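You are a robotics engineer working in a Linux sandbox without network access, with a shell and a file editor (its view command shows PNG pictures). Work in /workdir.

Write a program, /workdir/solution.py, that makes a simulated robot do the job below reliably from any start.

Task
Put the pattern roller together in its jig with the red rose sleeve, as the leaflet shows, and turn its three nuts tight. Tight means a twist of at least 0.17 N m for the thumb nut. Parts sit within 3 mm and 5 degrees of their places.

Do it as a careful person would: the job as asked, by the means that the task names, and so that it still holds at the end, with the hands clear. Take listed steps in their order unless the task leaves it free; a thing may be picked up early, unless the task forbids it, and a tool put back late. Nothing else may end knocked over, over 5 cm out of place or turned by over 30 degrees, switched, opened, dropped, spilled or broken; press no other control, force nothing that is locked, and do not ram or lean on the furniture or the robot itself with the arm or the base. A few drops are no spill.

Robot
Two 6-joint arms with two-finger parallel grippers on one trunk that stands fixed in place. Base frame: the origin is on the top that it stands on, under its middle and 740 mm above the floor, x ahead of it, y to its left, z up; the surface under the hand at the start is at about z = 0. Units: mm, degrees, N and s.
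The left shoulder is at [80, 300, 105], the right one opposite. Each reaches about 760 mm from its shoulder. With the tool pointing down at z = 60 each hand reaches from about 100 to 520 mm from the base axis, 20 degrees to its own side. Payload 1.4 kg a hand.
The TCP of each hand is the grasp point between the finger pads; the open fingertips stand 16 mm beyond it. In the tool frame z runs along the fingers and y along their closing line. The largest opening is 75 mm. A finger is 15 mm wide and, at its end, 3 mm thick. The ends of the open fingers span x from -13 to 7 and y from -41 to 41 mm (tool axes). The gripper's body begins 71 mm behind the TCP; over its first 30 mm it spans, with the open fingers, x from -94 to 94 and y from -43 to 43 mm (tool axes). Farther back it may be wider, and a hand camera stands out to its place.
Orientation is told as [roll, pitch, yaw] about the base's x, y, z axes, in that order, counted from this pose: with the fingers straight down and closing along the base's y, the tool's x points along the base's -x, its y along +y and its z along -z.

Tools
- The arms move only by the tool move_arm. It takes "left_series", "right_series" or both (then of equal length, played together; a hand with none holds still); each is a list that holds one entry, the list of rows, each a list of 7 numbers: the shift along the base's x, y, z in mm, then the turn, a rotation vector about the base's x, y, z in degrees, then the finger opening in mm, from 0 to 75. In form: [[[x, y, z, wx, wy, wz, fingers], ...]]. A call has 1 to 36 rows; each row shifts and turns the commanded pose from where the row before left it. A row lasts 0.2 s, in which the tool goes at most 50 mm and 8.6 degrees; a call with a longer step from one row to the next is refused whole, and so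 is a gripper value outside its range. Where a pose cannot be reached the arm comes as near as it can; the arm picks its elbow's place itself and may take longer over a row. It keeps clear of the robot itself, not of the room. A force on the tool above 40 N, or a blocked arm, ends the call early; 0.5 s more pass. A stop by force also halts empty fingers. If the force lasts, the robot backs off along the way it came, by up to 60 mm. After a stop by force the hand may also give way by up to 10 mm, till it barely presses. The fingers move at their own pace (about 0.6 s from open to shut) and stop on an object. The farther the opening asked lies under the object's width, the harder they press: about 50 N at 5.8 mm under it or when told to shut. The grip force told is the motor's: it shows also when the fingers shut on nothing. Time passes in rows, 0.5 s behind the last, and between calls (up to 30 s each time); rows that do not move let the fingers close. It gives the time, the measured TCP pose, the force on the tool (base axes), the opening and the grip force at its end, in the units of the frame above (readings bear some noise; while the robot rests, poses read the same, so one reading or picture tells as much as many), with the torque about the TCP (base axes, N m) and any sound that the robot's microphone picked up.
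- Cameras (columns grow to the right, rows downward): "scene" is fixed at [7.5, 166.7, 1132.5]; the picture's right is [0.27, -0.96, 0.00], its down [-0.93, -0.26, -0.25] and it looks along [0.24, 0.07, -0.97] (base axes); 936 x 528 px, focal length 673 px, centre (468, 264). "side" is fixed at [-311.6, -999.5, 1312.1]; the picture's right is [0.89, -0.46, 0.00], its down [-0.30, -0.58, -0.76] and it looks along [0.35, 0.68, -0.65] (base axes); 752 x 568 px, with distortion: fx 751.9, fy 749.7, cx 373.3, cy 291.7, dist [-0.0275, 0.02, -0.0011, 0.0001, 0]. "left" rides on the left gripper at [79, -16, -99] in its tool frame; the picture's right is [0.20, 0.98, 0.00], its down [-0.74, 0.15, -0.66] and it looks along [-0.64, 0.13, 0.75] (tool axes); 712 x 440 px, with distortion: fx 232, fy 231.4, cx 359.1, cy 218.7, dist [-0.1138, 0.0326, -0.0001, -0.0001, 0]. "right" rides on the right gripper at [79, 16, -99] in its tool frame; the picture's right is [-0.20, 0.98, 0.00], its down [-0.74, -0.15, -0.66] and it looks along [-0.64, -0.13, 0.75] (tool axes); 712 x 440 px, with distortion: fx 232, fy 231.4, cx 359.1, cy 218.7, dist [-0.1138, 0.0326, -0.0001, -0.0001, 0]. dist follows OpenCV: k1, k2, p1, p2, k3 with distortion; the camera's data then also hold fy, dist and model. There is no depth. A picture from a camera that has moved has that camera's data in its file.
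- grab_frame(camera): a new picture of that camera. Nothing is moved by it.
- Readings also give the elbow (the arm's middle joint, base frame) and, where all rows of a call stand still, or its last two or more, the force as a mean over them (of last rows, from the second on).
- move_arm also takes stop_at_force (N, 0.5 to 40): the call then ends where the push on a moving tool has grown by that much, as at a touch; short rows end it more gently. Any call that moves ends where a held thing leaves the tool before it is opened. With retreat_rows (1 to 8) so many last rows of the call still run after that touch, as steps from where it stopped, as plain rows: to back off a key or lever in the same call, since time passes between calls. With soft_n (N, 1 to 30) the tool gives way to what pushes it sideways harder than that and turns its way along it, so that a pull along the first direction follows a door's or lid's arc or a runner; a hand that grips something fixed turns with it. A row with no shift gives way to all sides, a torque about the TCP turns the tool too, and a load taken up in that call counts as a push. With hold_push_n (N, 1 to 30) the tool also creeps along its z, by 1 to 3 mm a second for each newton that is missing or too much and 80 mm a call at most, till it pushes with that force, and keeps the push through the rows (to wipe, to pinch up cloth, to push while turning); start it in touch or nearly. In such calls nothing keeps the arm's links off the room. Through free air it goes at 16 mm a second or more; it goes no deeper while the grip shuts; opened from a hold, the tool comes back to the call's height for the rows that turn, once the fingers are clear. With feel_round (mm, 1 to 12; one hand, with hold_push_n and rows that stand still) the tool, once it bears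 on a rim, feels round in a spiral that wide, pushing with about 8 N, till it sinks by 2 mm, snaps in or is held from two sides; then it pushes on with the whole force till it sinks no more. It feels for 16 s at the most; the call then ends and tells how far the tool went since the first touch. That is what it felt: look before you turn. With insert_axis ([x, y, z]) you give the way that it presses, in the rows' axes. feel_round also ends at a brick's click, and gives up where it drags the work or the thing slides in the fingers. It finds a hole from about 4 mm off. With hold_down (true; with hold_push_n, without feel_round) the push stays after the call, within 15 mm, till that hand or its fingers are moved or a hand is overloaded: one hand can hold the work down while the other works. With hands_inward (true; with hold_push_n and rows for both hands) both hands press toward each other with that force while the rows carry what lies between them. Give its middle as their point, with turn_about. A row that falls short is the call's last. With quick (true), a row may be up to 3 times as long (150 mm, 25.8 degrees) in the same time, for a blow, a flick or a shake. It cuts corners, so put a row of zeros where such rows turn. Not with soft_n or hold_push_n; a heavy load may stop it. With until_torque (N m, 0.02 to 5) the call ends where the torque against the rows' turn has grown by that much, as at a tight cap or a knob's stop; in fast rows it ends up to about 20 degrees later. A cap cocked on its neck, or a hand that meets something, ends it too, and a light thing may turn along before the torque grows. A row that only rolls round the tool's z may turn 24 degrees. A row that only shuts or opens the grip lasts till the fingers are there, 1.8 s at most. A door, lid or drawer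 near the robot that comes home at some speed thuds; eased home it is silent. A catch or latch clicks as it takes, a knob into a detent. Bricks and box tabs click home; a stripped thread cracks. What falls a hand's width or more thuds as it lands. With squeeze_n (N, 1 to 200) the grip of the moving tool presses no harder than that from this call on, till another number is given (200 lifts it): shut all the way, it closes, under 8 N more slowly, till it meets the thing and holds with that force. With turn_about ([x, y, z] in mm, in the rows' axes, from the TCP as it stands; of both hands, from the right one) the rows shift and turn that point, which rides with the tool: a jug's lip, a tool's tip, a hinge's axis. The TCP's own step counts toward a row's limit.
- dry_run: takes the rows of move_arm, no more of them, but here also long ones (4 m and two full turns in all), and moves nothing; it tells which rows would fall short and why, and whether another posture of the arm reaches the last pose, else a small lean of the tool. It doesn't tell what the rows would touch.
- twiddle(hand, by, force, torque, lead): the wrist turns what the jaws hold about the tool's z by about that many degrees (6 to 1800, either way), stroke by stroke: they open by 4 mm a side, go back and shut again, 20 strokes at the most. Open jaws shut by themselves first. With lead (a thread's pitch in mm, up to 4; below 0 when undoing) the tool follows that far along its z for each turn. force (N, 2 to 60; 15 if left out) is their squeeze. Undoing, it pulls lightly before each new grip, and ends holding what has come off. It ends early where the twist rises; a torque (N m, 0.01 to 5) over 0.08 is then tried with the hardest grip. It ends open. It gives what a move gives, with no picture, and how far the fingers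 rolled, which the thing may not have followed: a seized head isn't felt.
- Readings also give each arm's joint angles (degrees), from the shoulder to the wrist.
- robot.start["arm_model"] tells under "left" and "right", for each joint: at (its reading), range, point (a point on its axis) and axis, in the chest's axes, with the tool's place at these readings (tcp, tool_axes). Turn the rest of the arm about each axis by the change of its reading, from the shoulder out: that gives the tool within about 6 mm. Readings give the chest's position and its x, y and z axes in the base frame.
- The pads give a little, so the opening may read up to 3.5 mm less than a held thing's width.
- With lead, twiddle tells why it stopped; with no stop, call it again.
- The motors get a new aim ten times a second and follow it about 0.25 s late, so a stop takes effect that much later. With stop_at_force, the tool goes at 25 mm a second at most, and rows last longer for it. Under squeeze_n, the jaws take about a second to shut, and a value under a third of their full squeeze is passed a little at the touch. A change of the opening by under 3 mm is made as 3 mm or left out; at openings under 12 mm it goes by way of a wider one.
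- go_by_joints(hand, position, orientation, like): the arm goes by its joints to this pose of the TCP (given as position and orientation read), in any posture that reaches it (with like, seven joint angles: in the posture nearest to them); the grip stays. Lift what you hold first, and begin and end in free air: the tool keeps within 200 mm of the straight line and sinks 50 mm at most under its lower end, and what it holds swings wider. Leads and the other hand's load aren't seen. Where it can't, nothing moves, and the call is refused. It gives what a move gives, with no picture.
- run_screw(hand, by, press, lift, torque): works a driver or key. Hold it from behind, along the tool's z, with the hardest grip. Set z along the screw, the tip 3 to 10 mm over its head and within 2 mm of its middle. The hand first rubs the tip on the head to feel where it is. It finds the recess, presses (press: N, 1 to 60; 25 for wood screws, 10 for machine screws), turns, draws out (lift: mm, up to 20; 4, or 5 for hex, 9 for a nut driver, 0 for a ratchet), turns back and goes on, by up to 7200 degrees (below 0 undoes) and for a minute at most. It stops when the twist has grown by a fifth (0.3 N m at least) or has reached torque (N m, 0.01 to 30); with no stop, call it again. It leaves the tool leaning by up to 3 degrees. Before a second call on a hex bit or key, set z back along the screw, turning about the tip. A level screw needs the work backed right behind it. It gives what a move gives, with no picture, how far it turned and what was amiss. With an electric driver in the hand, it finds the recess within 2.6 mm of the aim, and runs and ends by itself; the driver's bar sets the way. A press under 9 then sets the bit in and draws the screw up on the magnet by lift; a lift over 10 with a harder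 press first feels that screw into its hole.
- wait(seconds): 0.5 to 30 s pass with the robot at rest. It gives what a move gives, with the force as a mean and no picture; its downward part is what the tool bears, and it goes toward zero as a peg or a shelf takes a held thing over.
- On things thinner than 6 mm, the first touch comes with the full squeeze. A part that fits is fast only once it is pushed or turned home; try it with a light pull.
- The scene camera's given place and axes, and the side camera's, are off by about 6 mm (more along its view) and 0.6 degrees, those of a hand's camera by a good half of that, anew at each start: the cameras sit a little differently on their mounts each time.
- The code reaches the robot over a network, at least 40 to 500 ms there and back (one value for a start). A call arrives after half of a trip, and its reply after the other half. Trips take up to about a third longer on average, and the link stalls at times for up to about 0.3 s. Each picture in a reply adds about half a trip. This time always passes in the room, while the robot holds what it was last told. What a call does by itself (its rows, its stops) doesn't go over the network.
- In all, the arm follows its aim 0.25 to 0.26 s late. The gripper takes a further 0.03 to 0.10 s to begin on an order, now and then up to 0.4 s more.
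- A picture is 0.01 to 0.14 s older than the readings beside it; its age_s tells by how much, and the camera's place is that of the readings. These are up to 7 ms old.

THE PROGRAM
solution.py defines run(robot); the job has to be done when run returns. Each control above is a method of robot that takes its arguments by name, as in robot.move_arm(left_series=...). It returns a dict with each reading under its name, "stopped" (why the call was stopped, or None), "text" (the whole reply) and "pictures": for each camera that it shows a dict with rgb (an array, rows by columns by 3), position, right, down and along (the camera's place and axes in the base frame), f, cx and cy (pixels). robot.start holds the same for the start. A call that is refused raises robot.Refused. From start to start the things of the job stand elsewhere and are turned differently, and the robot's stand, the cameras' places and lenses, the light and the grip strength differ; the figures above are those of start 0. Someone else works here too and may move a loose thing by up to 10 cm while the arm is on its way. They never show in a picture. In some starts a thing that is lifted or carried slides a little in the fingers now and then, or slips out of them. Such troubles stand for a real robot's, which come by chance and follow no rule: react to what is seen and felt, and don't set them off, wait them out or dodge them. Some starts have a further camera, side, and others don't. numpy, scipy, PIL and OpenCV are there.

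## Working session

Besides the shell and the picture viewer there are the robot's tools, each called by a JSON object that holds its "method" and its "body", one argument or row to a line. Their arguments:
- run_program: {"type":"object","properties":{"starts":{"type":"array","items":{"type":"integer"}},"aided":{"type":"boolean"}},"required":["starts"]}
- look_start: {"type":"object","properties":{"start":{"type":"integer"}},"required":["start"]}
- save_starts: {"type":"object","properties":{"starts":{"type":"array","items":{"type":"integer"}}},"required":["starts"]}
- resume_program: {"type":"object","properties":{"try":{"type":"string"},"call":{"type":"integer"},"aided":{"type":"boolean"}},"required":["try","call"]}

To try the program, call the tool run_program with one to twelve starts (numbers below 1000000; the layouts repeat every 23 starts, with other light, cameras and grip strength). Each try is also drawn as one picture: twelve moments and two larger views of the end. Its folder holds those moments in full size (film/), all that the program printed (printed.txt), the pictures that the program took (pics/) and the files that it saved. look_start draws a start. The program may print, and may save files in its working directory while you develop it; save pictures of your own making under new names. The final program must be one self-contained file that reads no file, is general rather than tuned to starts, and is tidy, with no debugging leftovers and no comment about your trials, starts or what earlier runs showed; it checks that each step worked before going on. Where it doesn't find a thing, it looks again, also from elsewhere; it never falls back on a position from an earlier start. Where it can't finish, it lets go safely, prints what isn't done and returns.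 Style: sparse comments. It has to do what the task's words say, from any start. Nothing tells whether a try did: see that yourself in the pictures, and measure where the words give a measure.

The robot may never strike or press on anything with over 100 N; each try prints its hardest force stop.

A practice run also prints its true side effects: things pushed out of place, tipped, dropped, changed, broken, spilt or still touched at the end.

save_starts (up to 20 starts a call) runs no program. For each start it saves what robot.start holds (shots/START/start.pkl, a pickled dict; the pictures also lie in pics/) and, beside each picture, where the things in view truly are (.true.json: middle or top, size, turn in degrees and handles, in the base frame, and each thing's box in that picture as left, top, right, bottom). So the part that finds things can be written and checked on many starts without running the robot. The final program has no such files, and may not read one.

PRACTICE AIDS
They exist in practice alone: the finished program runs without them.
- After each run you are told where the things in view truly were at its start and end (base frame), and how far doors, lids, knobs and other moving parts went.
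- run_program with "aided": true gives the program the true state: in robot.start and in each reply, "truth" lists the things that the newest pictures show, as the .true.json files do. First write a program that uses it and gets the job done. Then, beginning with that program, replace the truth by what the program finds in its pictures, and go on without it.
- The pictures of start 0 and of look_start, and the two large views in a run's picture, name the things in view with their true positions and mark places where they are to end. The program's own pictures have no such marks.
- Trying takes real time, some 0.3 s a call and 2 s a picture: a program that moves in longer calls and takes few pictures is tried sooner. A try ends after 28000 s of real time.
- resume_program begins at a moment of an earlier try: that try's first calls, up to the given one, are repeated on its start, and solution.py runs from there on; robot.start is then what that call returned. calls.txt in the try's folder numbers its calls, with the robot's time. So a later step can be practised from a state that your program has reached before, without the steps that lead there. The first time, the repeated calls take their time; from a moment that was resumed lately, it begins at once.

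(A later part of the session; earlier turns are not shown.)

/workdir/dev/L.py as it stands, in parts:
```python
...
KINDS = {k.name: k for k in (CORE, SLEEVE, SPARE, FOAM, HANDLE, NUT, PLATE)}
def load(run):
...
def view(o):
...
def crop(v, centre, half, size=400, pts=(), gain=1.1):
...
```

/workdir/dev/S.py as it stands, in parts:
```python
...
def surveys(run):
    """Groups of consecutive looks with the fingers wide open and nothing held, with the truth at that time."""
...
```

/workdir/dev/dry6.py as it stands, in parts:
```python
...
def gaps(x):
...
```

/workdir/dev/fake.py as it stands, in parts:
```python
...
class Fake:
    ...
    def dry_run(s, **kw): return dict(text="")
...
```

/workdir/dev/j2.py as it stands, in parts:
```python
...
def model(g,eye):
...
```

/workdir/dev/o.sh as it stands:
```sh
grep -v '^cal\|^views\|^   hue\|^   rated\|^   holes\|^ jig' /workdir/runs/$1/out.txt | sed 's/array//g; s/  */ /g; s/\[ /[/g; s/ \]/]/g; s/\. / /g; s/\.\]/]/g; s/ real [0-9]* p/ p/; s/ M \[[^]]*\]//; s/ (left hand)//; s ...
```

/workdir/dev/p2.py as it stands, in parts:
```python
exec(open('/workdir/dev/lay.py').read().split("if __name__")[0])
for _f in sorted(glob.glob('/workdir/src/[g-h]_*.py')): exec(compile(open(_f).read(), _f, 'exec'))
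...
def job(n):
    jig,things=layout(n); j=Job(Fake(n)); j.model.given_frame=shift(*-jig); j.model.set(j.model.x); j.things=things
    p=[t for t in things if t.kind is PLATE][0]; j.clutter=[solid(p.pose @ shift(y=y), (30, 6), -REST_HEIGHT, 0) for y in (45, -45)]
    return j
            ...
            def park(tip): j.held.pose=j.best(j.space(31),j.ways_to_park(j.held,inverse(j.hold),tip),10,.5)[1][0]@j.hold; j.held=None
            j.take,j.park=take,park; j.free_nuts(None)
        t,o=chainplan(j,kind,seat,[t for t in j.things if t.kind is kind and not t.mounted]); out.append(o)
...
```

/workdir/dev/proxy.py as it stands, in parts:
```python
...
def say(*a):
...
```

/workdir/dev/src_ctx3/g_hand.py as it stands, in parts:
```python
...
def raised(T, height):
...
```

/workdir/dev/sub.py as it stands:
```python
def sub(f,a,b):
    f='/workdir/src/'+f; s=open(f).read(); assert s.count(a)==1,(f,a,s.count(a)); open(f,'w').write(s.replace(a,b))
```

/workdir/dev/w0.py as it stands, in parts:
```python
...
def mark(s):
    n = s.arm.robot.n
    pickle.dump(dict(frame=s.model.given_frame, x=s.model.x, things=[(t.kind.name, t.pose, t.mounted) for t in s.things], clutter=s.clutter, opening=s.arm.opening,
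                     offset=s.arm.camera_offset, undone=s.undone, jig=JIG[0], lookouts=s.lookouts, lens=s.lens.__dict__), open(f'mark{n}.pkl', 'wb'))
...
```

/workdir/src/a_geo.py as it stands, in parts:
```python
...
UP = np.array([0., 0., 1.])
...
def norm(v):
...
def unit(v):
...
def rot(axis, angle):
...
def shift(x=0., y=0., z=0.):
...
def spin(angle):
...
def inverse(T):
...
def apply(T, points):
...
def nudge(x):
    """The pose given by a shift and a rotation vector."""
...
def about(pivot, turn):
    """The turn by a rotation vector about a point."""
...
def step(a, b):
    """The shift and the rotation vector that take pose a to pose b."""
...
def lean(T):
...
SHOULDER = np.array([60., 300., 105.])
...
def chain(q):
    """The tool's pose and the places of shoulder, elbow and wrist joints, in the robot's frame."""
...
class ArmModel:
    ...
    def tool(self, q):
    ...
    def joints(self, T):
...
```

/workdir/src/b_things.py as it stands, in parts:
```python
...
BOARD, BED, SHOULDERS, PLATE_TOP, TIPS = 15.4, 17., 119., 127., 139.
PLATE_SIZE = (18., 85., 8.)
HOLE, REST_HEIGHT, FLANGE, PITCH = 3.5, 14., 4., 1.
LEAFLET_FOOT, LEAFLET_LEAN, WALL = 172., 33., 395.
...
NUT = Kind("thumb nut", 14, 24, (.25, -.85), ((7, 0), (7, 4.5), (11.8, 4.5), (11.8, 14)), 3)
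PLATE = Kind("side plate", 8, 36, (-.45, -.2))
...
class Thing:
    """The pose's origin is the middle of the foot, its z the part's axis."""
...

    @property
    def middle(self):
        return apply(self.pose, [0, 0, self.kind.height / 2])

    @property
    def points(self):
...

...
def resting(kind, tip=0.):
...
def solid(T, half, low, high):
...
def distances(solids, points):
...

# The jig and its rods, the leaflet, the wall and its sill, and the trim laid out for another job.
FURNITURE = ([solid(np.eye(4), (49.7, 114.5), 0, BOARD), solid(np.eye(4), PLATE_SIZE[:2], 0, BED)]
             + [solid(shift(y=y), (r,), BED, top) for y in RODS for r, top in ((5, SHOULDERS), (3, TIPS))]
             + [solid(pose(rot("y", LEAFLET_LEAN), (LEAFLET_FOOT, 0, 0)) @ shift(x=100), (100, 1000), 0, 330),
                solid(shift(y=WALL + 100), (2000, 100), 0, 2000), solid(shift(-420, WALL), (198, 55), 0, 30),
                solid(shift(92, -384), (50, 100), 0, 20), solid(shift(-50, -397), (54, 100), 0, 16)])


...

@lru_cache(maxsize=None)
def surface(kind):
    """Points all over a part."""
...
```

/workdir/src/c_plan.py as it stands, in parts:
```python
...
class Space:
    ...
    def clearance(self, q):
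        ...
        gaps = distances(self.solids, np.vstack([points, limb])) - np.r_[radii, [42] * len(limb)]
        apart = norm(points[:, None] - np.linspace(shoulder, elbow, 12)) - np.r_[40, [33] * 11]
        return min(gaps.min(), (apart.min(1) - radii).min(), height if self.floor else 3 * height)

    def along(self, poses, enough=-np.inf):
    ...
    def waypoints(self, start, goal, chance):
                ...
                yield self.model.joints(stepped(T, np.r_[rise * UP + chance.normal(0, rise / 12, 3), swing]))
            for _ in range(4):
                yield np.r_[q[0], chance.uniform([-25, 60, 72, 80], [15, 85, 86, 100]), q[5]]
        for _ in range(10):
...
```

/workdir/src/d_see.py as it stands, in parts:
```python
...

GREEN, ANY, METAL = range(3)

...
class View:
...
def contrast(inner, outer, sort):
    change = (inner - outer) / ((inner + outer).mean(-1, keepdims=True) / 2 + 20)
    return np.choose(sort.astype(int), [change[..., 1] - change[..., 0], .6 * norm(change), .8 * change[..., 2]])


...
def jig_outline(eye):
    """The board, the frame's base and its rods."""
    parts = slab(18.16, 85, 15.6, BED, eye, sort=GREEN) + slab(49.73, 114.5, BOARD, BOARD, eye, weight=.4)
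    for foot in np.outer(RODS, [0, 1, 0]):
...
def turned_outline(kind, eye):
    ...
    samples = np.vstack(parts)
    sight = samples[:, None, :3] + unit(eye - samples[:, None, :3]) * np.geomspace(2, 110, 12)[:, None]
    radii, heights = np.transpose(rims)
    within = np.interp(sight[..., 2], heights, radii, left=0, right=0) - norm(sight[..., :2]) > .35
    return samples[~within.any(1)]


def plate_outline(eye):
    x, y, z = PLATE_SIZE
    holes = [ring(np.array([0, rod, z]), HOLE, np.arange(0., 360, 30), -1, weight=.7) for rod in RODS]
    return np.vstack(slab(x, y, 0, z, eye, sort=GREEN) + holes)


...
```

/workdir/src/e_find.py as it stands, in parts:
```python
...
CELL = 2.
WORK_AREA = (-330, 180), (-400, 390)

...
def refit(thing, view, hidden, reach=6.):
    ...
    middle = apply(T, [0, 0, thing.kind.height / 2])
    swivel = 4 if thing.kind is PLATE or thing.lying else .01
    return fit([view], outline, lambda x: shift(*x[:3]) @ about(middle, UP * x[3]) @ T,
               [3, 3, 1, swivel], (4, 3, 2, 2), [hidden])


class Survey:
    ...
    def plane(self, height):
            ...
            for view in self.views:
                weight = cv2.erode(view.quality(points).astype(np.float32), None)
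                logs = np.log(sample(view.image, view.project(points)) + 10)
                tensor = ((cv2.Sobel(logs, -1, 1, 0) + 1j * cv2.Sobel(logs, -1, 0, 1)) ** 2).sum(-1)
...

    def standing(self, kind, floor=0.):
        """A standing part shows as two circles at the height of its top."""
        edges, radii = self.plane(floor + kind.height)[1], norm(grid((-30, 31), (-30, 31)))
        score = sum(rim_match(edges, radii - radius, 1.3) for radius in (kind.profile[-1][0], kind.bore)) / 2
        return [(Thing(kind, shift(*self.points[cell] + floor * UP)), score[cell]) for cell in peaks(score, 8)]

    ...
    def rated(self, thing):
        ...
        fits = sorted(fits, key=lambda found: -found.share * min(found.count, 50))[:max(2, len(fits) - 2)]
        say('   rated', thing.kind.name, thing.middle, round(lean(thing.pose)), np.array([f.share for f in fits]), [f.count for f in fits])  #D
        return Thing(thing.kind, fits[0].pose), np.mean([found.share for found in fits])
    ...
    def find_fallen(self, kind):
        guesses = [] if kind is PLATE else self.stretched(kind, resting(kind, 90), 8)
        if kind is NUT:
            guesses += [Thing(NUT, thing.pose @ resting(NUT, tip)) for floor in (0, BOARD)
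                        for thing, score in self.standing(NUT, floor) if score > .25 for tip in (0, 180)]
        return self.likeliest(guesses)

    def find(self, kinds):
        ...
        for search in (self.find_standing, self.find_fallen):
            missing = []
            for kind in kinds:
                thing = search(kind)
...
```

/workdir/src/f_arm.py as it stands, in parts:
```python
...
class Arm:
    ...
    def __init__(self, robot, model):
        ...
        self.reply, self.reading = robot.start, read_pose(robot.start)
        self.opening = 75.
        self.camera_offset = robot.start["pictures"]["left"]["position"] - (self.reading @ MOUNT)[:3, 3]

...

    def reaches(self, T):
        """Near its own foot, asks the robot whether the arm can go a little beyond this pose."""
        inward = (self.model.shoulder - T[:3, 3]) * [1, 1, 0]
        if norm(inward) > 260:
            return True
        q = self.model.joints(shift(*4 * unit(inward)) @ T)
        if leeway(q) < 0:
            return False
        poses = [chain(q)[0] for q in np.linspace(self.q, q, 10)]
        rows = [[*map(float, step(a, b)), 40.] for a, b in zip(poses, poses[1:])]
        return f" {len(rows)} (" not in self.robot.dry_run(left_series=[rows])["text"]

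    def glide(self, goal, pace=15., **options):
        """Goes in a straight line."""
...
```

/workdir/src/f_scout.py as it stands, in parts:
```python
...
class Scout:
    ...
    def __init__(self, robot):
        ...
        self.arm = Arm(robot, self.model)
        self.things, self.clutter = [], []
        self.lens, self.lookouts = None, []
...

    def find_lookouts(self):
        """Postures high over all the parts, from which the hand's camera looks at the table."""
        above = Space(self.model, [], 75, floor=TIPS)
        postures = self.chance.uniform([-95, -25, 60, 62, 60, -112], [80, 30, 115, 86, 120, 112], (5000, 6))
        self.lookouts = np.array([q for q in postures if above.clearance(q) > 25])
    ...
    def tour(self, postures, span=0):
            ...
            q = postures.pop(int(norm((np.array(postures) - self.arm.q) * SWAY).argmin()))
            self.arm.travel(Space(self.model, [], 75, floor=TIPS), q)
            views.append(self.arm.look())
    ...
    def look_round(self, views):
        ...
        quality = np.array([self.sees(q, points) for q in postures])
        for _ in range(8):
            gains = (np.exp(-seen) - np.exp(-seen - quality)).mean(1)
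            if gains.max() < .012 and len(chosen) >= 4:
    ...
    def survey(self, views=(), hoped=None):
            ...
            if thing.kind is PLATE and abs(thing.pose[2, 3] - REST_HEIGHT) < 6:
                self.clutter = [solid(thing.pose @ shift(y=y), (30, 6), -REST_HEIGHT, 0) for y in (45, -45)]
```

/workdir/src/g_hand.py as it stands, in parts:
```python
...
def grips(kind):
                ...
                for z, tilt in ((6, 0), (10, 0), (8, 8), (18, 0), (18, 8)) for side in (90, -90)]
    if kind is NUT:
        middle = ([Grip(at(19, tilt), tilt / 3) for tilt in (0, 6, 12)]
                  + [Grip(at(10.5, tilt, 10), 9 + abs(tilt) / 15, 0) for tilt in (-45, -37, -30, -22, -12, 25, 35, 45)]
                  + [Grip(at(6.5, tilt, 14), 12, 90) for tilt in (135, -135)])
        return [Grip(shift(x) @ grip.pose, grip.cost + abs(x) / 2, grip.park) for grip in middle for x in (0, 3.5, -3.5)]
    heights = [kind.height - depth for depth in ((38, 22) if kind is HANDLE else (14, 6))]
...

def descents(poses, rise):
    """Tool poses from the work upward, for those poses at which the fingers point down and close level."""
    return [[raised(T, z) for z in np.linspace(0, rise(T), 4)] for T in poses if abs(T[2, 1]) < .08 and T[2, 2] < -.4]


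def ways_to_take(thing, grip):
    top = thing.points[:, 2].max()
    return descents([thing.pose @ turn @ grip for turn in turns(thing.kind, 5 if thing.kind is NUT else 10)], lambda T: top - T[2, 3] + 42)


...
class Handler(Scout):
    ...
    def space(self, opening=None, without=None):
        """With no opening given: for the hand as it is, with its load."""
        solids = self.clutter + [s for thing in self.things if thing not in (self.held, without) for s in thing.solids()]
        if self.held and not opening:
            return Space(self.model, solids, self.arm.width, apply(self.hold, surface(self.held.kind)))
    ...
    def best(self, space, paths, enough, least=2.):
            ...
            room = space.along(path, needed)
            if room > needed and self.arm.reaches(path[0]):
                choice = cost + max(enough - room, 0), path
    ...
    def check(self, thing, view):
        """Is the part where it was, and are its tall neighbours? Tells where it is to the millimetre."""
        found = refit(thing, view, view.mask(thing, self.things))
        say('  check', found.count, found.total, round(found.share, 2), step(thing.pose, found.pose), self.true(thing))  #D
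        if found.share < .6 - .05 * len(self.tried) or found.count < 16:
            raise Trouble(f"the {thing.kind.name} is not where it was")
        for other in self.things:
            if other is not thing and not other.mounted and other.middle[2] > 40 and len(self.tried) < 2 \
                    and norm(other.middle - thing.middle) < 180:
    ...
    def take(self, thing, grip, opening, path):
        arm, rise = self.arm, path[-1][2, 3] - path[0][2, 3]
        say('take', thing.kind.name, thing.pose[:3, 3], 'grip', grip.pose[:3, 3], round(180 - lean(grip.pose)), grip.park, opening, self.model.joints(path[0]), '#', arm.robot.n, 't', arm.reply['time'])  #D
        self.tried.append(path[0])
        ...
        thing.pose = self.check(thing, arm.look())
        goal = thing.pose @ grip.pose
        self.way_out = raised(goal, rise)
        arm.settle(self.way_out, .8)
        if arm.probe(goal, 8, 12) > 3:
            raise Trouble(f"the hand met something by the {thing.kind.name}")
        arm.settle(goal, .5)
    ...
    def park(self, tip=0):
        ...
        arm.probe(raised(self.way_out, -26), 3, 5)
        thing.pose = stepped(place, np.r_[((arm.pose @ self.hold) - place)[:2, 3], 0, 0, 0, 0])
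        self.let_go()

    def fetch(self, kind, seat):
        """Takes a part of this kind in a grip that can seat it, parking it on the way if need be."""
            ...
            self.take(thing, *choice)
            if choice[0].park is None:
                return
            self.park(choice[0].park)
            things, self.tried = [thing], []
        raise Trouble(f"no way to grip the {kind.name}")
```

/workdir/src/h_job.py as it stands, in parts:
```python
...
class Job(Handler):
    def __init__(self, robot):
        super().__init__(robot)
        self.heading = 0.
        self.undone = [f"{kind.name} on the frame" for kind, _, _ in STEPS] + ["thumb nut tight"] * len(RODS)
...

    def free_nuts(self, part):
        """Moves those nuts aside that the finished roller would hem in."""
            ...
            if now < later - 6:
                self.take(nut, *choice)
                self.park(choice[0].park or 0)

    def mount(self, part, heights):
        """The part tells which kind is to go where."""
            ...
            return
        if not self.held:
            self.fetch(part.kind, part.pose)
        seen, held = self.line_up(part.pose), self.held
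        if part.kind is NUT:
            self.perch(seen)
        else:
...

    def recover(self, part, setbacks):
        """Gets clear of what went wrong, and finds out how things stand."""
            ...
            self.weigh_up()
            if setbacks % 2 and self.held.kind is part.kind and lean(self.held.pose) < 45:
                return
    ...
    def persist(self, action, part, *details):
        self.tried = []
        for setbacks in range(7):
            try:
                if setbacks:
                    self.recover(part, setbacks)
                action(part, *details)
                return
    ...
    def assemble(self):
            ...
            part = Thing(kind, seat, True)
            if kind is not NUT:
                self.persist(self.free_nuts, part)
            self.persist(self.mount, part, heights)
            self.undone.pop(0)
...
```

View /tmp/s.png

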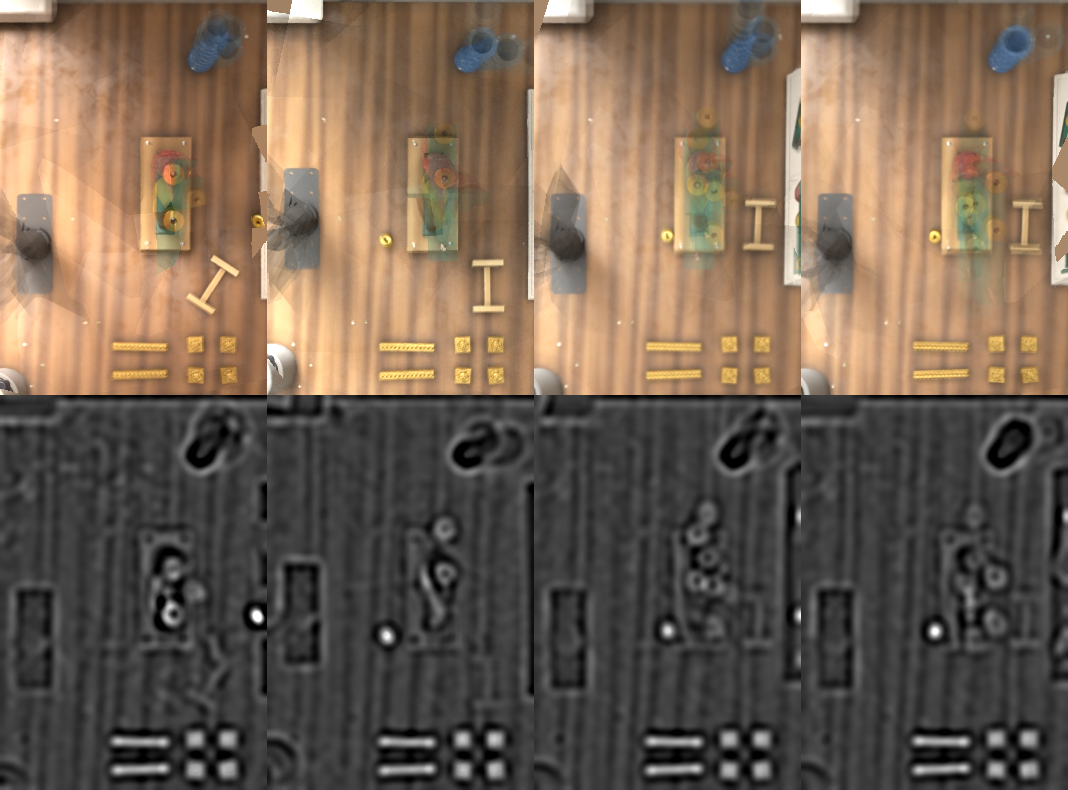

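```bash
cd /workdir; cp -r src dev/src_019; cat > /tmp/e.py <<'E'
import sys; sys.path.insert(0,'/workdir/dev')
from sub import sub
# leaflet, own guard
sub('b_things.py','''# The jig and its rods, the leaflet, the wall and its sill, and the trim laid out for another job.''','''# The jig and its rods, the wall and its sill, and the trim laid out for another job.''')
sub('b_things.py','''             + [solid(pose(rot("y", LEAFLET_LEAN), (LEAFLET_FOOT, 0, 0)) @ shift(x=100), (100, 1000), 0, 330),
                solid(shift(y=WALL + 100), (2000, 100), 0, 2000), solid(shift(-420, WALL), (198, 55), 0, 30),
                solid(shift(92, -384), (50, 100), 0, 20), solid(shift(-50, -397), (54, 100), 0, 16)])
''','''             + [solid(shift(y=WALL + 100), (2000, 100), 0, 2000), solid(shift(-420, WALL), (198, 55), 0, 30),
                solid(shift(92, -384), (50, 100), 0, 20), solid(shift(-50, -397), (54, 100), 0, 16)])


def leaflet(things):
    """The leaflet leans back from its foot, which lies behind all the parts."""
    T = pose(rot("y", LEAFLET_LEAN), (LEAFLET_FOOT, 0, 0))
    back = max([0, *(apply(inverse(T), thing.points)[:, 0].max() for thing in things)])
    return solid(T @ shift(x=100 + back), (100, 1000), -20, 330)
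''')
sub('b_things.py','''@lru_cache(maxsize=None)
def surface(kind):''','''# Spheres round the hand, margin included, that the robot keeps off its own foot and upper arm.
GUARD = np.array([(x, side * y, z, radius) for side in (1, -1) for x, y, z, radius in (
    (1, 38, 10, 40), (1, 49, -34, 43), (-4, 53, -62, 46), (-88, 67, -57, 32), (-42, 18, -57, 80))]
    + [(87, -18, -105, 48), (74, -15, -116, 50), (95, -61, -57, 4), (-31, 5, -126, 53)], float)


def own_gap(q):
    """About how much farther the robot lets its hand come toward its own body."""
    turret = pose(rot("z", -q[0]), SHOULDER)
    upper = turret @ pose(rot("y", q[1]), (20, 0, 0))
    body = [solid(shift(*SHOULDER[:2]), (9, 77), -41, 41), solid(turret @ shift(-10), (24, 21), -28, 1),
            solid(upper, (-1.5, 4.5), 0, 260), solid(upper @ shift(9), (2.5, 6), -13, 13)]
    return (distances(packed(body), apply(chain(q)[0], GUARD[:, :3])) - GUARD[:, 3]).min()


@lru_cache(maxsize=None)
def surface(kind):''')
sub('c_plan.py','''        apart = norm(points[:, None] - np.linspace(shoulder, elbow, 12)) - np.r_[40, [33] * 11]
        return min(gaps.min(), (apart.min(1) - radii).min(), height if self.floor else 3 * height)
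''','''        own = own_gap(q) + 7 if norm((T[:3, 3] - shoulder)[:2]) < 330 else np.inf
        apart = norm(points[len(self.hand):, None] - np.linspace(shoulder, elbow, 12)).min(initial=np.inf) - 40
        return min(gaps.min(), own, apart, height if self.floor else 3 * height)
''')
s=open('/workdir/src/f_arm.py').read(); a=s.index('    def reaches'); b=s.index('    def glide')
sub('f_arm.py',s[a:b],'''    def reaches(self, T):
        """Close to its own body, asks the robot whether the arm can go a little beyond this pose."""
        q = self.model.joints(shift(*3 * unit((self.model.shoulder - T[:3, 3]) * [1, 1, 0])) @ T)
        if q is None or own_gap(q) > 10:
            return True
        key = tuple(q.round())
        if key not in self.verdicts:
            poses = [chain(joints)[0] for joints in np.linspace(self.q, q, 10)]
            rows = [[*map(float, step(a, b)), 40.] for a, b in zip(poses, poses[1:])]
            self.verdicts[key] = f" {len(rows)} (" not in self.robot.dry_run(left_series=[rows])["text"]
        return self.verdicts[key]

''')
sub('f_arm.py','        self.opening = 75.\n','        self.opening, self.verdicts = 75., {}\n')
sub('g_hand.py','if room > needed and self.arm.reaches(path[0]):','if room > needed and all(map(self.arm.reaches, path)):')
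# scout
sub('f_scout.py','self.things, self.clutter = [], []','self.things, self.rest = [], []')
sub('f_scout.py','''    def find_lookouts(self):
        """Postures high over all the parts, from which the hand's camera looks at the table."""
        above = Space(self.model, [], 75, floor=TIPS)
''','''    def overhead(self):
        return Space(self.model, [leaflet(self.things)], 75, floor=TIPS)

    def find_lookouts(self):
        """Postures high over all the parts, from which the hand's camera looks at the table."""
        above = self.overhead()
''')
sub('f_scout.py','self.arm.travel(Space(self.model, [], 75, floor=TIPS), q)','self.arm.travel(self.overhead(), q)')
sub('f_scout.py','self.clutter = [solid','self.rest = [solid')
sub('g_hand.py','''        solids = self.clutter + [s for thing in self.things if thing not in (self.held, without) for s in thing.solids()]
''','''        others = [thing for thing in self.things if thing not in (self.held, without)]
        solids = [leaflet(self.things), *self.rest, *(s for thing in others for s in thing.solids())]
''')
# slanted ways
sub('g_hand.py','''    """Tool poses from the work upward, for those poses at which the fingers point down and close level."""
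    return [[raised(T, z) for z in np.linspace(0, rise(T), 4)] for T in poses if abs(T[2, 1]) < .08 and T[2, 2] < -.4]
''','''    """Tool poses from the work upward, for those poses at which the fingers point down and close level."""
    return [[shift(*z * (UP + slant * (T[2, 0] > .3) * (T[:3, 2] / T[2, 2] - UP))) @ T
             for z in np.linspace(0, rise(T), 4)] for T in poses if abs(T[2, 1]) < .08 and T[2, 2] < -.4]
''')
sub('g_hand.py','def descents(poses, rise):','def descents(poses, rise, slant=0.):')
sub('g_hand.py','''    top = thing.points[:, 2].max()
    return descents([thing.pose @ turn @ grip for turn in turns(thing.kind, 5 if thing.kind is NUT else 10)], lambda T: top - T[2, 3] + 42)
''','''    top, small = thing.points[:, 2].max(), thing.kind is NUT
    return descents([thing.pose @ turn @ grip for turn in turns(thing.kind, 5 if small else 10)],
                    lambda T: top - T[2, 3] + 42, .8 * small)
''')
sub('g_hand.py','''                  + [Grip(at(6.5, tilt, 14), 12, 90) for tilt in (135, -135)])
''','''                  + [Grip(at(8.5, side * tilt, 13), 14, 90 if tilt < 145 else 180) for side in (1, -1)
                     for tilt in (60, 75, 90, 105, 120, 135, 150, 165, 180)])
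''')
sub('g_hand.py','''        for other in self.things:
            if other is not thing and not other.mounted''','''        for other in self.things:
            if other is not thing and not other.mounted''')
sub('g_hand.py','''        found = refit(thing, view, view.mask(thing, self.things))
        say('  check''','''        found = (refit_any_way if thing.kind is NUT else refit)(thing, view, view.mask(thing, self.things))
        say('  check''')
sub('g_hand.py','''        arm, rise = self.arm, path[-1][2, 3] - path[0][2, 3]
''','''        """Takes the part, unless it turns out to lie another way than the grip was chosen for."""
        arm = self.arm
''')
sub('g_hand.py','''        goal = thing.pose @ grip.pose
        self.way_out = raised(goal, rise)
''','''        goal = thing.pose @ grip.pose
        if norm(step(path[0], goal)[3:]) > 14:
            return
        self.way_out = shift(*(path[-1] - path[0])[:3, 3]) @ goal
''')
sub('g_hand.py','''        for _ in range(4):
            (_, choice), thing''','''        for _ in range(8):
            (_, choice), thing''')
sub('g_hand.py','''            if choice[0].park is None:
                return
            self.park(choice[0].park)
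            things, self.tried = [thing], []
''','''            if self.held and choice[0].park is None:
                return
            if self.held:
                self.park(choice[0].park)
            things = [thing]
''')
sub('g_hand.py','''0, 0, 0, 0])
        self.let_go()
''','''0, 0, 0, 0])
        self.let_go()
        self.tried = []
''')
sub('h_job.py','''                self.take(nut, *choice)
                self.park(choice[0].park or 0)
''','''                self.take(nut, *choice)
            if self.held:
                self.park(choice[0].park or 0)
''')
sub('h_job.py','def free_nuts(self, part):','def free_nuts(self):')
sub('h_job.py','''        if not self.held:
            self.fetch(part.kind, part.pose)
''','''        if not self.held:
            if part.kind is not NUT and self.setbacks < 3:
                self.free_nuts()
            self.fetch(part.kind, part.pose)
''')
sub('h_job.py','''            if kind is not NUT:
                self.persist(self.free_nuts, part)
''','')
sub('h_job.py','def recover(self, part, setbacks):','def recover(self, part):')
sub('h_job.py','if setbacks % 2 and','if self.setbacks % 2 and')
sub('h_job.py','''        for setbacks in range(7):
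            try:
                if setbacks:
                    self.recover(part, setbacks)
''','''        for self.setbacks in range(8):
            try:
                if self.setbacks:
                    self.recover(part)
''')
sub('h_job.py','self.heading = 0.','self.heading, self.setbacks = 0., 0')
# finding
sub('e_find.py','WORK_AREA = (-330, 180), (-400, 390)','WORK_AREA = (-330, 194), (-400, 390)')
sub('e_find.py','''    swivel = 4 if thing.kind is PLATE or thing.lying else .01
    return fit([view], outline, lambda x: shift(*x[:3]) @ about(middle, UP * x[3]) @ T,
               [3, 3, 1, swivel], (4, 3, 2, 2), [hidden])
''','''    tipped, across = abs(T[2, 2]) < .98, unit(np.cross(UP, T[:3, 2]))
    play = [3, 3, 1, 4 if tipped or thing.kind is PLATE else .01, 2 if tipped else .01]
    return fit([view], outline, lambda x: shift(*x[:3]) @ about(middle, UP * x[3] + across * x[4]) @ T,
               play, (4, 3, 2, 2), [hidden])


def floor_at(x, y):
    return BOARD if abs(x) < BOARD_SIZE[0] and abs(y) < BOARD_SIZE[1] else 0.


def refit_any_way(nut, view, hidden):
    """A nut that fell may have come to rest any way up, or leaning on something."""
    found = refit(nut, view, hidden)
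    x, y, _ = Thing(NUT, found.pose).middle
    poses = [shift(x, y, floor_at(x, y)) @ spin(yaw) @ resting(NUT, tip) for tip in (0, 40, 90, 120, 150, 180)
             for yaw in range(0, 360, 30 if tip % 180 else 360)]
    fits = [refit(Thing(NUT, T), view, hidden, 4.5) for T in poses if T[:3, 2] @ found.pose[:3, 2] < .95]
    other = max(fits, key=lambda other: other.share)
    say('  anyway', round(found.share, 2), round(lean(found.pose)), round(other.share, 2), round(lean(other.pose)))  #D
    return other if other.share > found.share + .08 else found
''')
sub('b_things.py','PLATE_SIZE = (18., 85., 8.)','BOARD_SIZE, PLATE_SIZE = (49.7, 114.5), (18., 85., 8.)')
sub('b_things.py','solid(np.eye(4), (49.7, 114.5), 0, BOARD)','solid(np.eye(4), BOARD_SIZE, 0, BOARD)')
sub('d_see.py','slab(49.73, 114.5, BOARD','slab(*BOARD_SIZE, BOARD')
sub('b_things.py','''    @property
    def lying(self):
        return abs(self.pose[2, 2]) < .5

''','')
sub('e_find.py','''                weight = cv2.erode(view.quality(points).astype(np.float32), None)
''','''                clear = view.shows(view.project(points), view.cover([thing.points for thing in self.things], 1))
                weight = cv2.erode((view.quality(points) * clear).astype(np.float32), None)
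''')
sub('e_find.py','''        say('   rated',''','''        if not fits:
            return thing, 0
        say('   rated',''')
sub('e_find.py','''        if kind is NUT:
            things = (self.likeliest([thing, Thing(NUT, thing.pose @ resting(NUT, 180))]) for thing in things)
''','''        if kind is NUT:
            things = (self.likeliest([thing]) for thing in things)
''')
sub('e_find.py','''        guesses = [] if kind is PLATE else self.stretched(kind, resting(kind, 90), 8)
        if kind is NUT:
            guesses += [Thing(NUT, thing.pose @ resting(NUT, tip)) for floor in (0, BOARD)
                        for thing, score in self.standing(NUT, floor) if score > .25 for tip in (0, 180)]
        return self.likeliest(guesses)
''','''        """From afar, a fallen nut is no more than a yellow spot; it counts as upright till it is seen close."""
        if kind is not NUT:
            return None if kind is PLATE else self.likeliest(self.stretched(kind, resting(kind, 90), 8))
        radii = norm(grid((-24, 25), (-24, 25)))
        inner, outer = radii < 9, np.abs(radii - 20) < 4
        low, high = (cv2.filter2D(hue(self.plane(floor + 9)[0])[..., 1], -1, outer / outer.sum() - inner / inner.sum())
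                     for floor in (0, BOARD))
        score = np.where((np.abs(self.points[..., :2]) < BOARD_SIZE).all(-1), high, low)
        spots = [self.points[cell][:2] for cell in peaks(score, 16) if score[cell] > .2]
        say('   spots', [(self.points[c][:2], score[c].round(2)) for c in peaks(score, 16)])  #D
        return next(filter(self.plausible, (Thing(NUT, shift(*spot, floor_at(*spot))) for spot in spots)), None)
''')
sub('e_find.py','''            missing = []
''','''            missing, self.planes = [], {}
''')
sub('e_find.py','''    def standing(self, kind, floor=0.):''','''    def standing(self, kind):''')
sub('e_find.py','self.plane(floor + kind.height)[1]','self.plane(kind.height)[1]')
sub('e_find.py','shift(*self.points[cell] + floor * UP)','shift(*self.points[cell])')
E
python3 /tmp/e.py; sed -i "s/clutter=s.clutter/rest=s.rest/" dev/proxy.py; sed -i "s/j.clutter=/j.rest=/; s/j.free_nuts(None)/j.free_nuts()/" dev/p2.py; sed -i "s/t.lying/abs(t.pose[2,2])<.5/" dev/lay.py; sed -i "s/\^   hue/^   spots\\\\|^   hue/" dev/o.sh; cat dev/o.sh | head -2 | cut -c1-100; grep -n 'lying\|clutter' src/*.py
```

```text
grep -v '^cal\|^views\|^   spots\|^   hue\|^   rated\|^   holes\|^ jig' /workdir/runs/$1/out.txt | s
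```

```bash
cd /workdir; cat > dev/d3.py <<'E'
exec(open('/workdir/dev/S.py').read())
import time
log=[]; say=lambda *a: log.append(' '.join(map(str,a)))
for run in sys.argv[1:]:
  for cur,tr in surveys(run)[1:]:
    for part in [cur[k:k+12] for k in range(0,len(cur),12)][:2]:
      if len(part)<6: continue
      t0=time.time(); log.clear(); known=[Thing(KINDS[n],T,True) for n,T,m in part[0]['things'] if m]; kinds=list(KIT)
      for t in known: kinds.remove(t.kind)
      s=Survey([view(o) for o in part],known); miss=s.find(kinds); out=[]
      for t in s.things[len(known):]:
        c=[x for x in tr if x[0] is t.kind]
        if c: k,c,yaw,tilt=min(c,key=lambda x:norm(x[1]-t.middle)); out.append(f'{k.name.split()[1][:2]}{norm(c-t.middle):.0f}/{lean(t.pose):.0f}:{tilt}')
      print(run,part[0]['n'],len(part),' '.join(out),[k.name for k in miss],round(time.time()-t0,1),[l[:150] for l in log if 'spots' in l][:1])
E
(timeout 280 python3 dev/d2.py > /tmp/d2.txt 2>&1 &) ; timeout 280 python3 dev/d3.py 019_start28 019_start38 019_start45 019_start25 2>&1 | sed 's/array//g; s/np.float32//g'; sleep 20; cat /tmp/d2.txt | cut -c1-150
```

```text
019_start28 78 8 sl2/0:0 sl3/0:0 ro2/0:0 ha405/0:0 pl1/0:0 nu1/0:0 nu2/0:0 nu4/0:0 [] 2.8 ['   spots [(([100., -36.]), (0.57)), (([  -8., -304.]), (0.28)), (([ -92., -360.]), (0.28)), (([ -94.']
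019_start28 191 8 sl3/0:0 ha4/0:0 pl1/0:0 nu0/0:0 nu2/0:0 nu1/0:0 [] 2.1 []
019_start28 380 12 sl3/0:0 nu2/0:0 nu6/0:147 [] 1.2 ['   spots [(([182., -54.]), (0.49)), (([  -6., -358.]), (0.29)), (([  -8., -304.]), (0.28)), (([ -92.']
019_start28 442 12 sl2/0:0 nu7/0:147 [] 1.2 ['   spots [(([180., -54.]), (0.39)), (([ -94., -360.]), (0.28)), (([  -8., -358.]), (0.28)), (([ -94.']
019_start28 469 12 sl0/0:0 nu5/0:147 [] 0.6 []
019_start28 575 8 sl0/0:0 nu5/0:147 [] 0.4 []
019_start38 90 8 sl1/0:0 sl0/0:0 ro2/0:0 ha1/0:0 pl1/0:0 nu2/0:0 nu2/0:0 nu0/0:0 ['wooden core'] 3.9 []
019_start38 297 12 sl0/0:0 nu1/0:0 nu2/0:0 nu1/0:0 [] 0.8 []
019_start38 386 8 sl2/0:0 nu2/0:0 nu1/0:0 [] 0.5 []
019_start38 450 8 sl0/0:0 nu1/0:0 [] 0.5 []
019_start45 781 12 sl0/0:0 nu2/0:0 [] 0.7 []
019_start45 816 12 sl0/0:0 nu1/0:0 [] 0.7 []
019_start25 3978 12 sl2/0:0 nu1/0:0 [] 0.7 []
019_start25 4195 12 sl2/0:0 nu0/0:0 [] 0.7 []
```

```bash
cd /workdir; cat > dev/d4.py <<'E'
exec(open('/workdir/dev/S.py').read())
import time
log=[]; say=lambda *a: log.append(' '.join(map(str,a)))
for run in sys.argv[1:]:
  L=pickle.load(open(glob.glob(f'/workdir/runs/{run}')[0]+'/log.pkl','rb')); jig=np.array([t for t in L[0]['truth'] if t['name']=='roller frame'][0]['centre'][:2]+[0.])
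  for o in L:
    if o.get('tag')=='look' and 'held' not in o and 28<o['width']<42 and o['tool'][2,3]<85:
      things=[Thing(KINDS[n],T,m) for n,T,m in o['things']]; nut=min((t for t in things if t.kind is NUT),key=lambda t:norm(t.middle-o['tool'][:3,3]))
      v=view(o); t0=time.time(); f=refit_any_way(nut,v,v.mask(nut,things)); tr=min(o['truth'],key=lambda t:norm(np.array(t['centre'])-jig-nut.middle))
      print(run,o['n'],log[-1],round(lean(f.pose)),tr['tilt'],round(time.time()-t0,1))
E
timeout 280 python3 dev/d4.py 019_start28 019_start38 019_start45 019_start25 019_start27
```

```text
019_start28 322   anyway 0.95 0 0.63 89 0 0 0.6
019_start28 362   anyway 0.94 0 0.64 40 0 0 0.6
019_start28 409   anyway 0.85 0 0.67 90 0 0 0.6
019_start28 570   anyway 0.43 0 0.62 41 41 147 0.6
019_start38 44   anyway 0.86 0 0.74 40 0 0 0.6
019_start38 279   anyway 0.91 0 0.74 121 0 0 0.5
019_start38 343   anyway 0.88 0 0.66 40 0 0 0.6
019_start38 407   anyway 0.88 0 0.66 89 0 0 0.6
019_start38 445   anyway 0.51 0 0.67 40 40 0 0.6
019_start38 471   anyway 0.55 0 0.65 41 41 0 0.6
019_start45 612   anyway 0.94 0 0.78 40 0 0 0.6
019_start45 710   anyway 0.69 0 0.74 39 0 0 0.6
019_start45 739   anyway 0.86 0 0.67 39 0 0 0.6
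019_start25 3348   anyway 0.94 0 0.64 39 0 0 0.5
019_start25 3660   anyway 0.91 0 0.66 40 0 0 0.5
019_start27 284   anyway 0.93 0 0.61 89 0 0 0.6
019_start27 332   anyway 0.87 0 0.65 90 0 0 0.5
019_start27 378   anyway 0.92 0 0.61 40 0 0 0.6
```

```bash
cd /workdir; cat /tmp/d2.txt | cut -c1-150; cat > /tmp/a.py <<'E'
exec(open('/workdir/dev/S.py').read())
say=lambda *a:0
ims=[]
for run,n in (('019_start28',570),('019_start38',445),('019_start38',471),('019_start45',710)):
  L=pickle.load(open(glob.glob(f'/workdir/runs/{run}')[0]+'/log.pkl','rb')); jig=np.array([t for t in L[0]['truth'] if t['name']=='roller frame'][0]['centre'][:2]+[0.])
  o=[o for o in L if o['n']==n][0]
  things=[Thing(KINDS[n],T,m) for n,T,m in o['things']]; nut=min((t for t in things if t.kind is NUT),key=lambda t:norm(t.middle-o['tool'][:3,3]))
  v=view(o); h=v.mask(nut,things); tr=min(o['truth'],key=lambda t:norm(np.array(t['centre'])-jig-nut.middle)); print(tr['yaw'],np.array(tr['centre'])-jig,nut.middle,v.camera[:3,3]-nut.middle)
  fs=[refit(nut,v,h),refit_any_way(nut,v,h)]
  ims.append(np.vstack([crop(v,nut.middle,32,300)]+[crop(v,nut.middle,32,300,v.edges(outline_of(NUT),f.pose,h)[1]) for f in fs]))
cv2.imwrite('/tmp/s.png',np.hstack(ims))
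E
python3 /tmp/a.py
```

```text
149.0 [183. -51.  12.] [170.32 -57.33  22.22] [-120.02  -16.97  107.97]
-36.0 [-91. -92.   7.] [-91.29 -90.75   7.01] [-54.68  56.22 143.66]
-36.0 [-91. -92.   7.] [-90.5  -92.28   7.12] [-38.48  68.48 143.7 ]
92.0 [-71.  49.   7.] [-70.09  49.63   6.88] [ 32.41  11.74 172.84]
```

View /tmp/s.png

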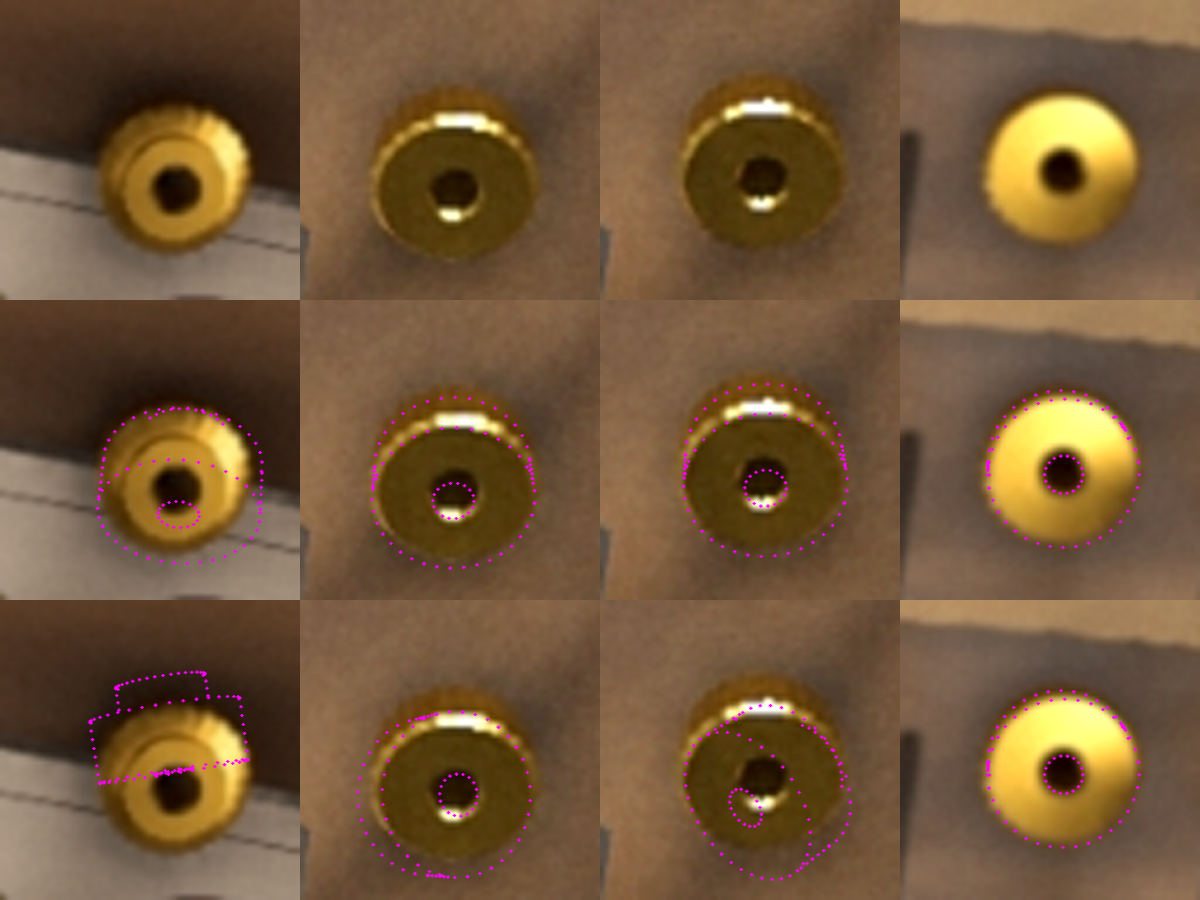

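```bash
cd /workdir; cat /tmp/d2.txt | cut -c1-150; cat > dev/d5.py <<'E'
exec(open('/workdir/dev/S.py').read())
import os
say=lambda *a:0
def cases(runs):
  C=[]
  for d in [d for r in runs for d in sorted(glob.glob(f'/workdir/runs/{r}'))]:
    L=pickle.load(open(d+'/log.pkl','rb')); jig=np.array([t for t in L[0]['truth'] if t['name']=='roller frame'][0]['centre'][:2]+[0.])
    for o in L:
      if o.get('tag') in('look','close') and (o.get('held')==NUT.name or 'held' not in o and 28<o['width']<42 and o['tool'][2,3]<100): C.append((d[-11:],jig,o))
  return C
if __name__=='__main__':
  if not os.path.exists('/tmp/c5.pkl'): pickle.dump(cases(['019*']),open('/tmp/c5.pkl','wb'))
  H=[];
  for d,jig,o in pickle.load(open('/tmp/c5.pkl','rb')):
      things=[Thing(KINDS[n],T,m) for n,T,m in o['things']]; v=view(o); tool=o['tool']
      if 'held' in o:
        T=tool@o['hold']; nut=Thing(NUT,T); things=[t for t in things if not(t.kind is NUT and not t.mounted and norm(t.middle-nut.middle)<60)]
        f=fit([v],outline_of(NUT),lambda x: tool@nudge(x)@inverse(tool)@T,[2,1.5,2,1,2,1],(6,4,3,2,2),[v.mask(nut,things)]); m=Thing(NUT,f.pose).middle
        tr=min(o['truth'],key=lambda t:norm(np.array(t['centre'])-jig-m)); H.append([*(m-np.array(tr['centre'])+jig),lean(f.pose)-tr['tilt'],f.share,m[2]])
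        continue
      nut=min((t for t in things if t.kind is NUT),key=lambda t:norm(t.middle-tool[:3,3])); h=v.mask(nut,things)
      tr=min(o['truth'],key=lambda t:norm(np.array(t['centre'])-jig-nut.middle)); x,y,_=np.array(tr['centre'])-jig
      sh=[max(refit(Thing(NUT,shift(x,y)@spin(yaw)@resting(NUT,tip)),v,h,4.5).share for yaw in range(0,360,30 if tip%180 else 360)) for tip in (0,180,90,150)]
      f=refit(nut,v,h); print(d,o['n'],tr['tilt'],np.array(sh),Thing(NUT,f.pose).middle-np.array(tr['centre'])+jig)
  H=np.array(H); s=H[H[:,5]>135]; print(len(s),s.mean(0),s.std(0),np.percentile(H[:,4],[0,5,25,50]))
E
python3 dev/d5.py; cat > /tmp/e.py <<'E'
import sys; sys.path.insert(0,'/workdir/dev')
from sub import sub
sub('d_see.py','GREEN, ANY, METAL = range(3)','GREEN, ANY, METAL, BRASS = range(4)')
sub('d_see.py','''    return np.choose(sort.astype(int), [change[..., 1] - change[..., 0], .6 * norm(change), .8 * change[..., 2]])
''','''    yellow, beside = ((c[..., 1] - c[..., 2]) / (c[..., 1] + c[..., 2] + 30) for c in (inner, outer))
    return np.choose(sort.astype(int), [change[..., 1] - change[..., 0], .6 * norm(change), .8 * change[..., 2],
                                        .2 * norm(change) + 1.5 * (yellow - beside)])
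''')
sub('d_see.py','''    sight = samples[:, None, :3] + unit(eye - samples[:, None, :3]) * np.geomspace(2, 110, 12)[:, None]
    radii, heights = np.transpose(rims)
    within = np.interp(sight[..., 2], heights, radii, left=0, right=0) - norm(sight[..., :2]) > .35
    return samples[~within.any(1)]
''','''    radii, heights = np.transpose(rims)

    def covered(ways):
        sight = samples[:, None, :3] + unit(eye - samples[:, None, :3]) * ways[:, None]
        return (np.interp(sight[..., 2], heights, radii, left=0, right=0) - norm(sight[..., :2]) > .35).any(1)

    if kind is NUT:
        samples[~covered(-np.geomspace(1, 24, 8)) & (norm(samples[:, :2]) > 5), 9] = BRASS
    return samples[~covered(np.geomspace(2, 110, 12))]
''')
E
python3 /tmp/e.py; python3 dev/d5.py
```

```text
_start0 16 1 0 2 0 1 2(-0) 1 2 1 [] 3.7 ['[19.27 16.01]']
_start0 8 1 0 2 0 1 2(-0) 1 1 1 [] 2.3 ['[9.52 8.32]']
_start1 16 1 0 1 1 1 2(0) 2 1 0 [] 3.5 ['[29.51 25.06]']
_start1 8 1 0 1 1 1 2(-0) 1 1 1 [] 2.3 ['[14.7  12.58]']
start10 15 2 2 1 1 1 2(0) 1 1 2 [] 3.3 ['[23.64 20.45]']
start10 7 2 2 1 2 1 1(0) 0 2 0 [] 2.1 ['[9.44 7.96]']
start13 15 0 0 1 0 1 0(-0) 0 0 1 [] 3.3 ['[28.99 23.53]']
start13 7 0 2 1 0 1 1(-0) 1 1 1 [] 2.2 ['[14.64 13.08]']
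start16 15 2 2 1 0 0 1(-0) 0 1 1 [] 3.3 ['[24.66 18.69]']
start16 7 2 1 0 0 1(-0) 1 1 0 ['rose sleeve'] 2.7 ['[9.81 6.95]']
start17 16 1 0 0 1 1 0(-0) 0 1 0 [] 3.4 ['[29.85 25.96]']
start17 8 1 2 2 1 1 2(-0) 0 1 2 [] 2.3 ['[9.85 9.18]']
_start2 16 0 0 2 1 1(-0) 1 0 2 2[90] [] 4.3 ['[29.51 23.22]']
_start2 8 0 2 2 1 2(-1) 2 2 1 1[90] [] 2.9 ['[9.77 7.19]']
start20 16 1 2 1 1 1 1(0) 2 2 2 [] 3.4 ['[19.48 15.89]']
start20 8 1 2 1 1 121 2(0) 2 2 0 [] 2.2 ['[4.83 3.89]']
start22 15 1 0 1 1 0 3(0) 1 1 1 [] 3.3 ['[27.71 24.74]']
start22 7 1 0 1 1 0 1(-0) 1 1 1 [] 2.1 ['[18.4  14.61]']
_start5 15 2 0 2 1 1 2(0) 1 1 1 [] 3.3 ['[23.95 18.18]']
_start5 7 2 2 2 1 1 2(0) 1 1 1 [] 2.1 ['[14.51 11.29]']
_start6 15 1 0 1 1 2 1(1) 1 1 1 [] 3.2 ['[24.89 19.45]']
_start6 7 1 0 1 1 2 16(1) 1 1 2 [] 2.0 ['[9.63 7.91]']
_start7 15 2 0 1 1 1 1(-0) 0 0 1 [] 3.2 ['[24.13 18.39]']
_start7 7 2 2 1 1 1(-0) 0 1 0 349[96] [] 2.8 ['[14.38 11.5 ]']
019_start25 3348 0 [0.91 0.54 0.65 0.58] [-0.03 -0.86  0.36]
019_start25 3660 0 [0.93 0.49 0.68 0.52] [-0.2  -1.74  0.08]
019_start27 284 0 [0.92 0.5  0.59 0.53] [-0.48  1.14  0.13]
019_start27 332 0 [0.89 0.55 0.62 0.59] [-0.25  1.53 -0.01]
019_start27 378 0 [0.91 0.48 0.55 0.55] [-0.52  1.29 -0.12]
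019_start28 322 0 [0.95 0.35 0.64 0.57] [ 1.79  1.61 -0.09]
019_start28 362 0 [0.94 0.52 0.63 0.52] [1.21 0.42 0.52]
019_start28 409 0 [0.84 0.52 0.67 0.61] [0.22 0.28 0.19]
019_start28 570 147 [0.73 0.47 0.68 0.58] [-8.54 -0.75 10.4 ]
019_start38 44 0 [0.86 0.46 0.65 0.58] [2.95 0.13 0.19]
019_start38 279 0 [0.9  0.55 0.66 0.57] [-1.36  1.48  0.41]
019_start38 343 0 [0.88 0.5  0.61 0.6 ] [ 2.21 -1.    0.59]
019_start38 407 0 [0.87 0.51 0.67 0.62] [-0.93  1.8   0.25]
019_start38 445 0 [0.52 0.47 0.63 0.62] [ 2.3  -1.79 -0.29]
019_start38 471 0 [0.52 0.45 0.58 0.6 ] [ 3.1  -1.08 -0.14]
019_start45 612 0 [0.93 0.48 0.57 0.53] [-0.38  2.18 -0.  ]
019_start45 710 0 [0.69 0.55 0.57 0.49] [-1.21 -1.24 -0.41]
019_start45 739 0 [0.88 0.5  0.63 0.62] [ 0.05 -0.38  0.12]
38 [  0.56   0.62  -0.16   0.1    0.95 151.92] [ 0.96  0.89  0.45  0.99  0.05 10.38] [0.46 0.79 0.92 0.95]
019_start25 3348 0 [0.93 0.5  0.69 0.71] [ 0.08 -0.47  0.06]
019_start25 3660 0 [0.88 0.5  0.61 0.63] [ 0.02 -1.63 -0.08]
019_start27 284 0 [0.84 0.52 0.62 0.6 ] [-0.49  1.07  0.1 ]
019_start27 332 0 [0.88 0.56 0.63 0.59] [-0.11  1.64  0.06]
019_start27 378 0 [0.87 0.47 0.6  0.53] [-0.44  1.38  0.04]
019_start28 322 0 [1.   0.46 0.69 0.71] [1.67 1.55 0.21]
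019_start28 362 0 [0.89 0.5  0.6  0.62] [1.39 0.61 0.01]
019_start28 409 0 [0.87 0.61 0.69 0.78] [ 0.41  0.52 -0.12]
019_start28 570 147 [0.66 0.36 0.74 0.63] [-10.11  -0.85   9.93]
019_start38 44 0 [0.92 0.48 0.63 0.63] [2.37 0.33 0.49]
019_start38 279 0 [0.87 0.59 0.71 0.68] [-1.21  1.59  0.17]
019_start38 343 0 [0.92 0.48 0.66 0.63] [ 2.37 -1.11  0.47]
019_start38 407 0 [0.89 0.52 0.73 0.63] [-1.    2.    0.02]
019_start38 445 0 [0.91 0.5  0.61 0.7 ] [ 1.26  0.04 -0.17]
019_start38 471 0 [0.89 0.54 0.61 0.67] [1.86 0.32 0.  ]
019_start45 612 0 [0.88 0.45 0.56 0.6 ] [-0.38  2.13 -0.09]
019_start45 710 0 [1.   0.62 0.61 0.64] [-0.73 -1.11 -0.17]
019_start45 739 0 [0.81 0.57 0.61 0.69] [ 0.18 -0.29 -0.36]
38 [  0.72   0.79  -0.5    0.17   0.94 151.58] [ 1.09  0.9   0.47  1.    0.06 10.42] [0.71 0.78 0.9  0.95]
```

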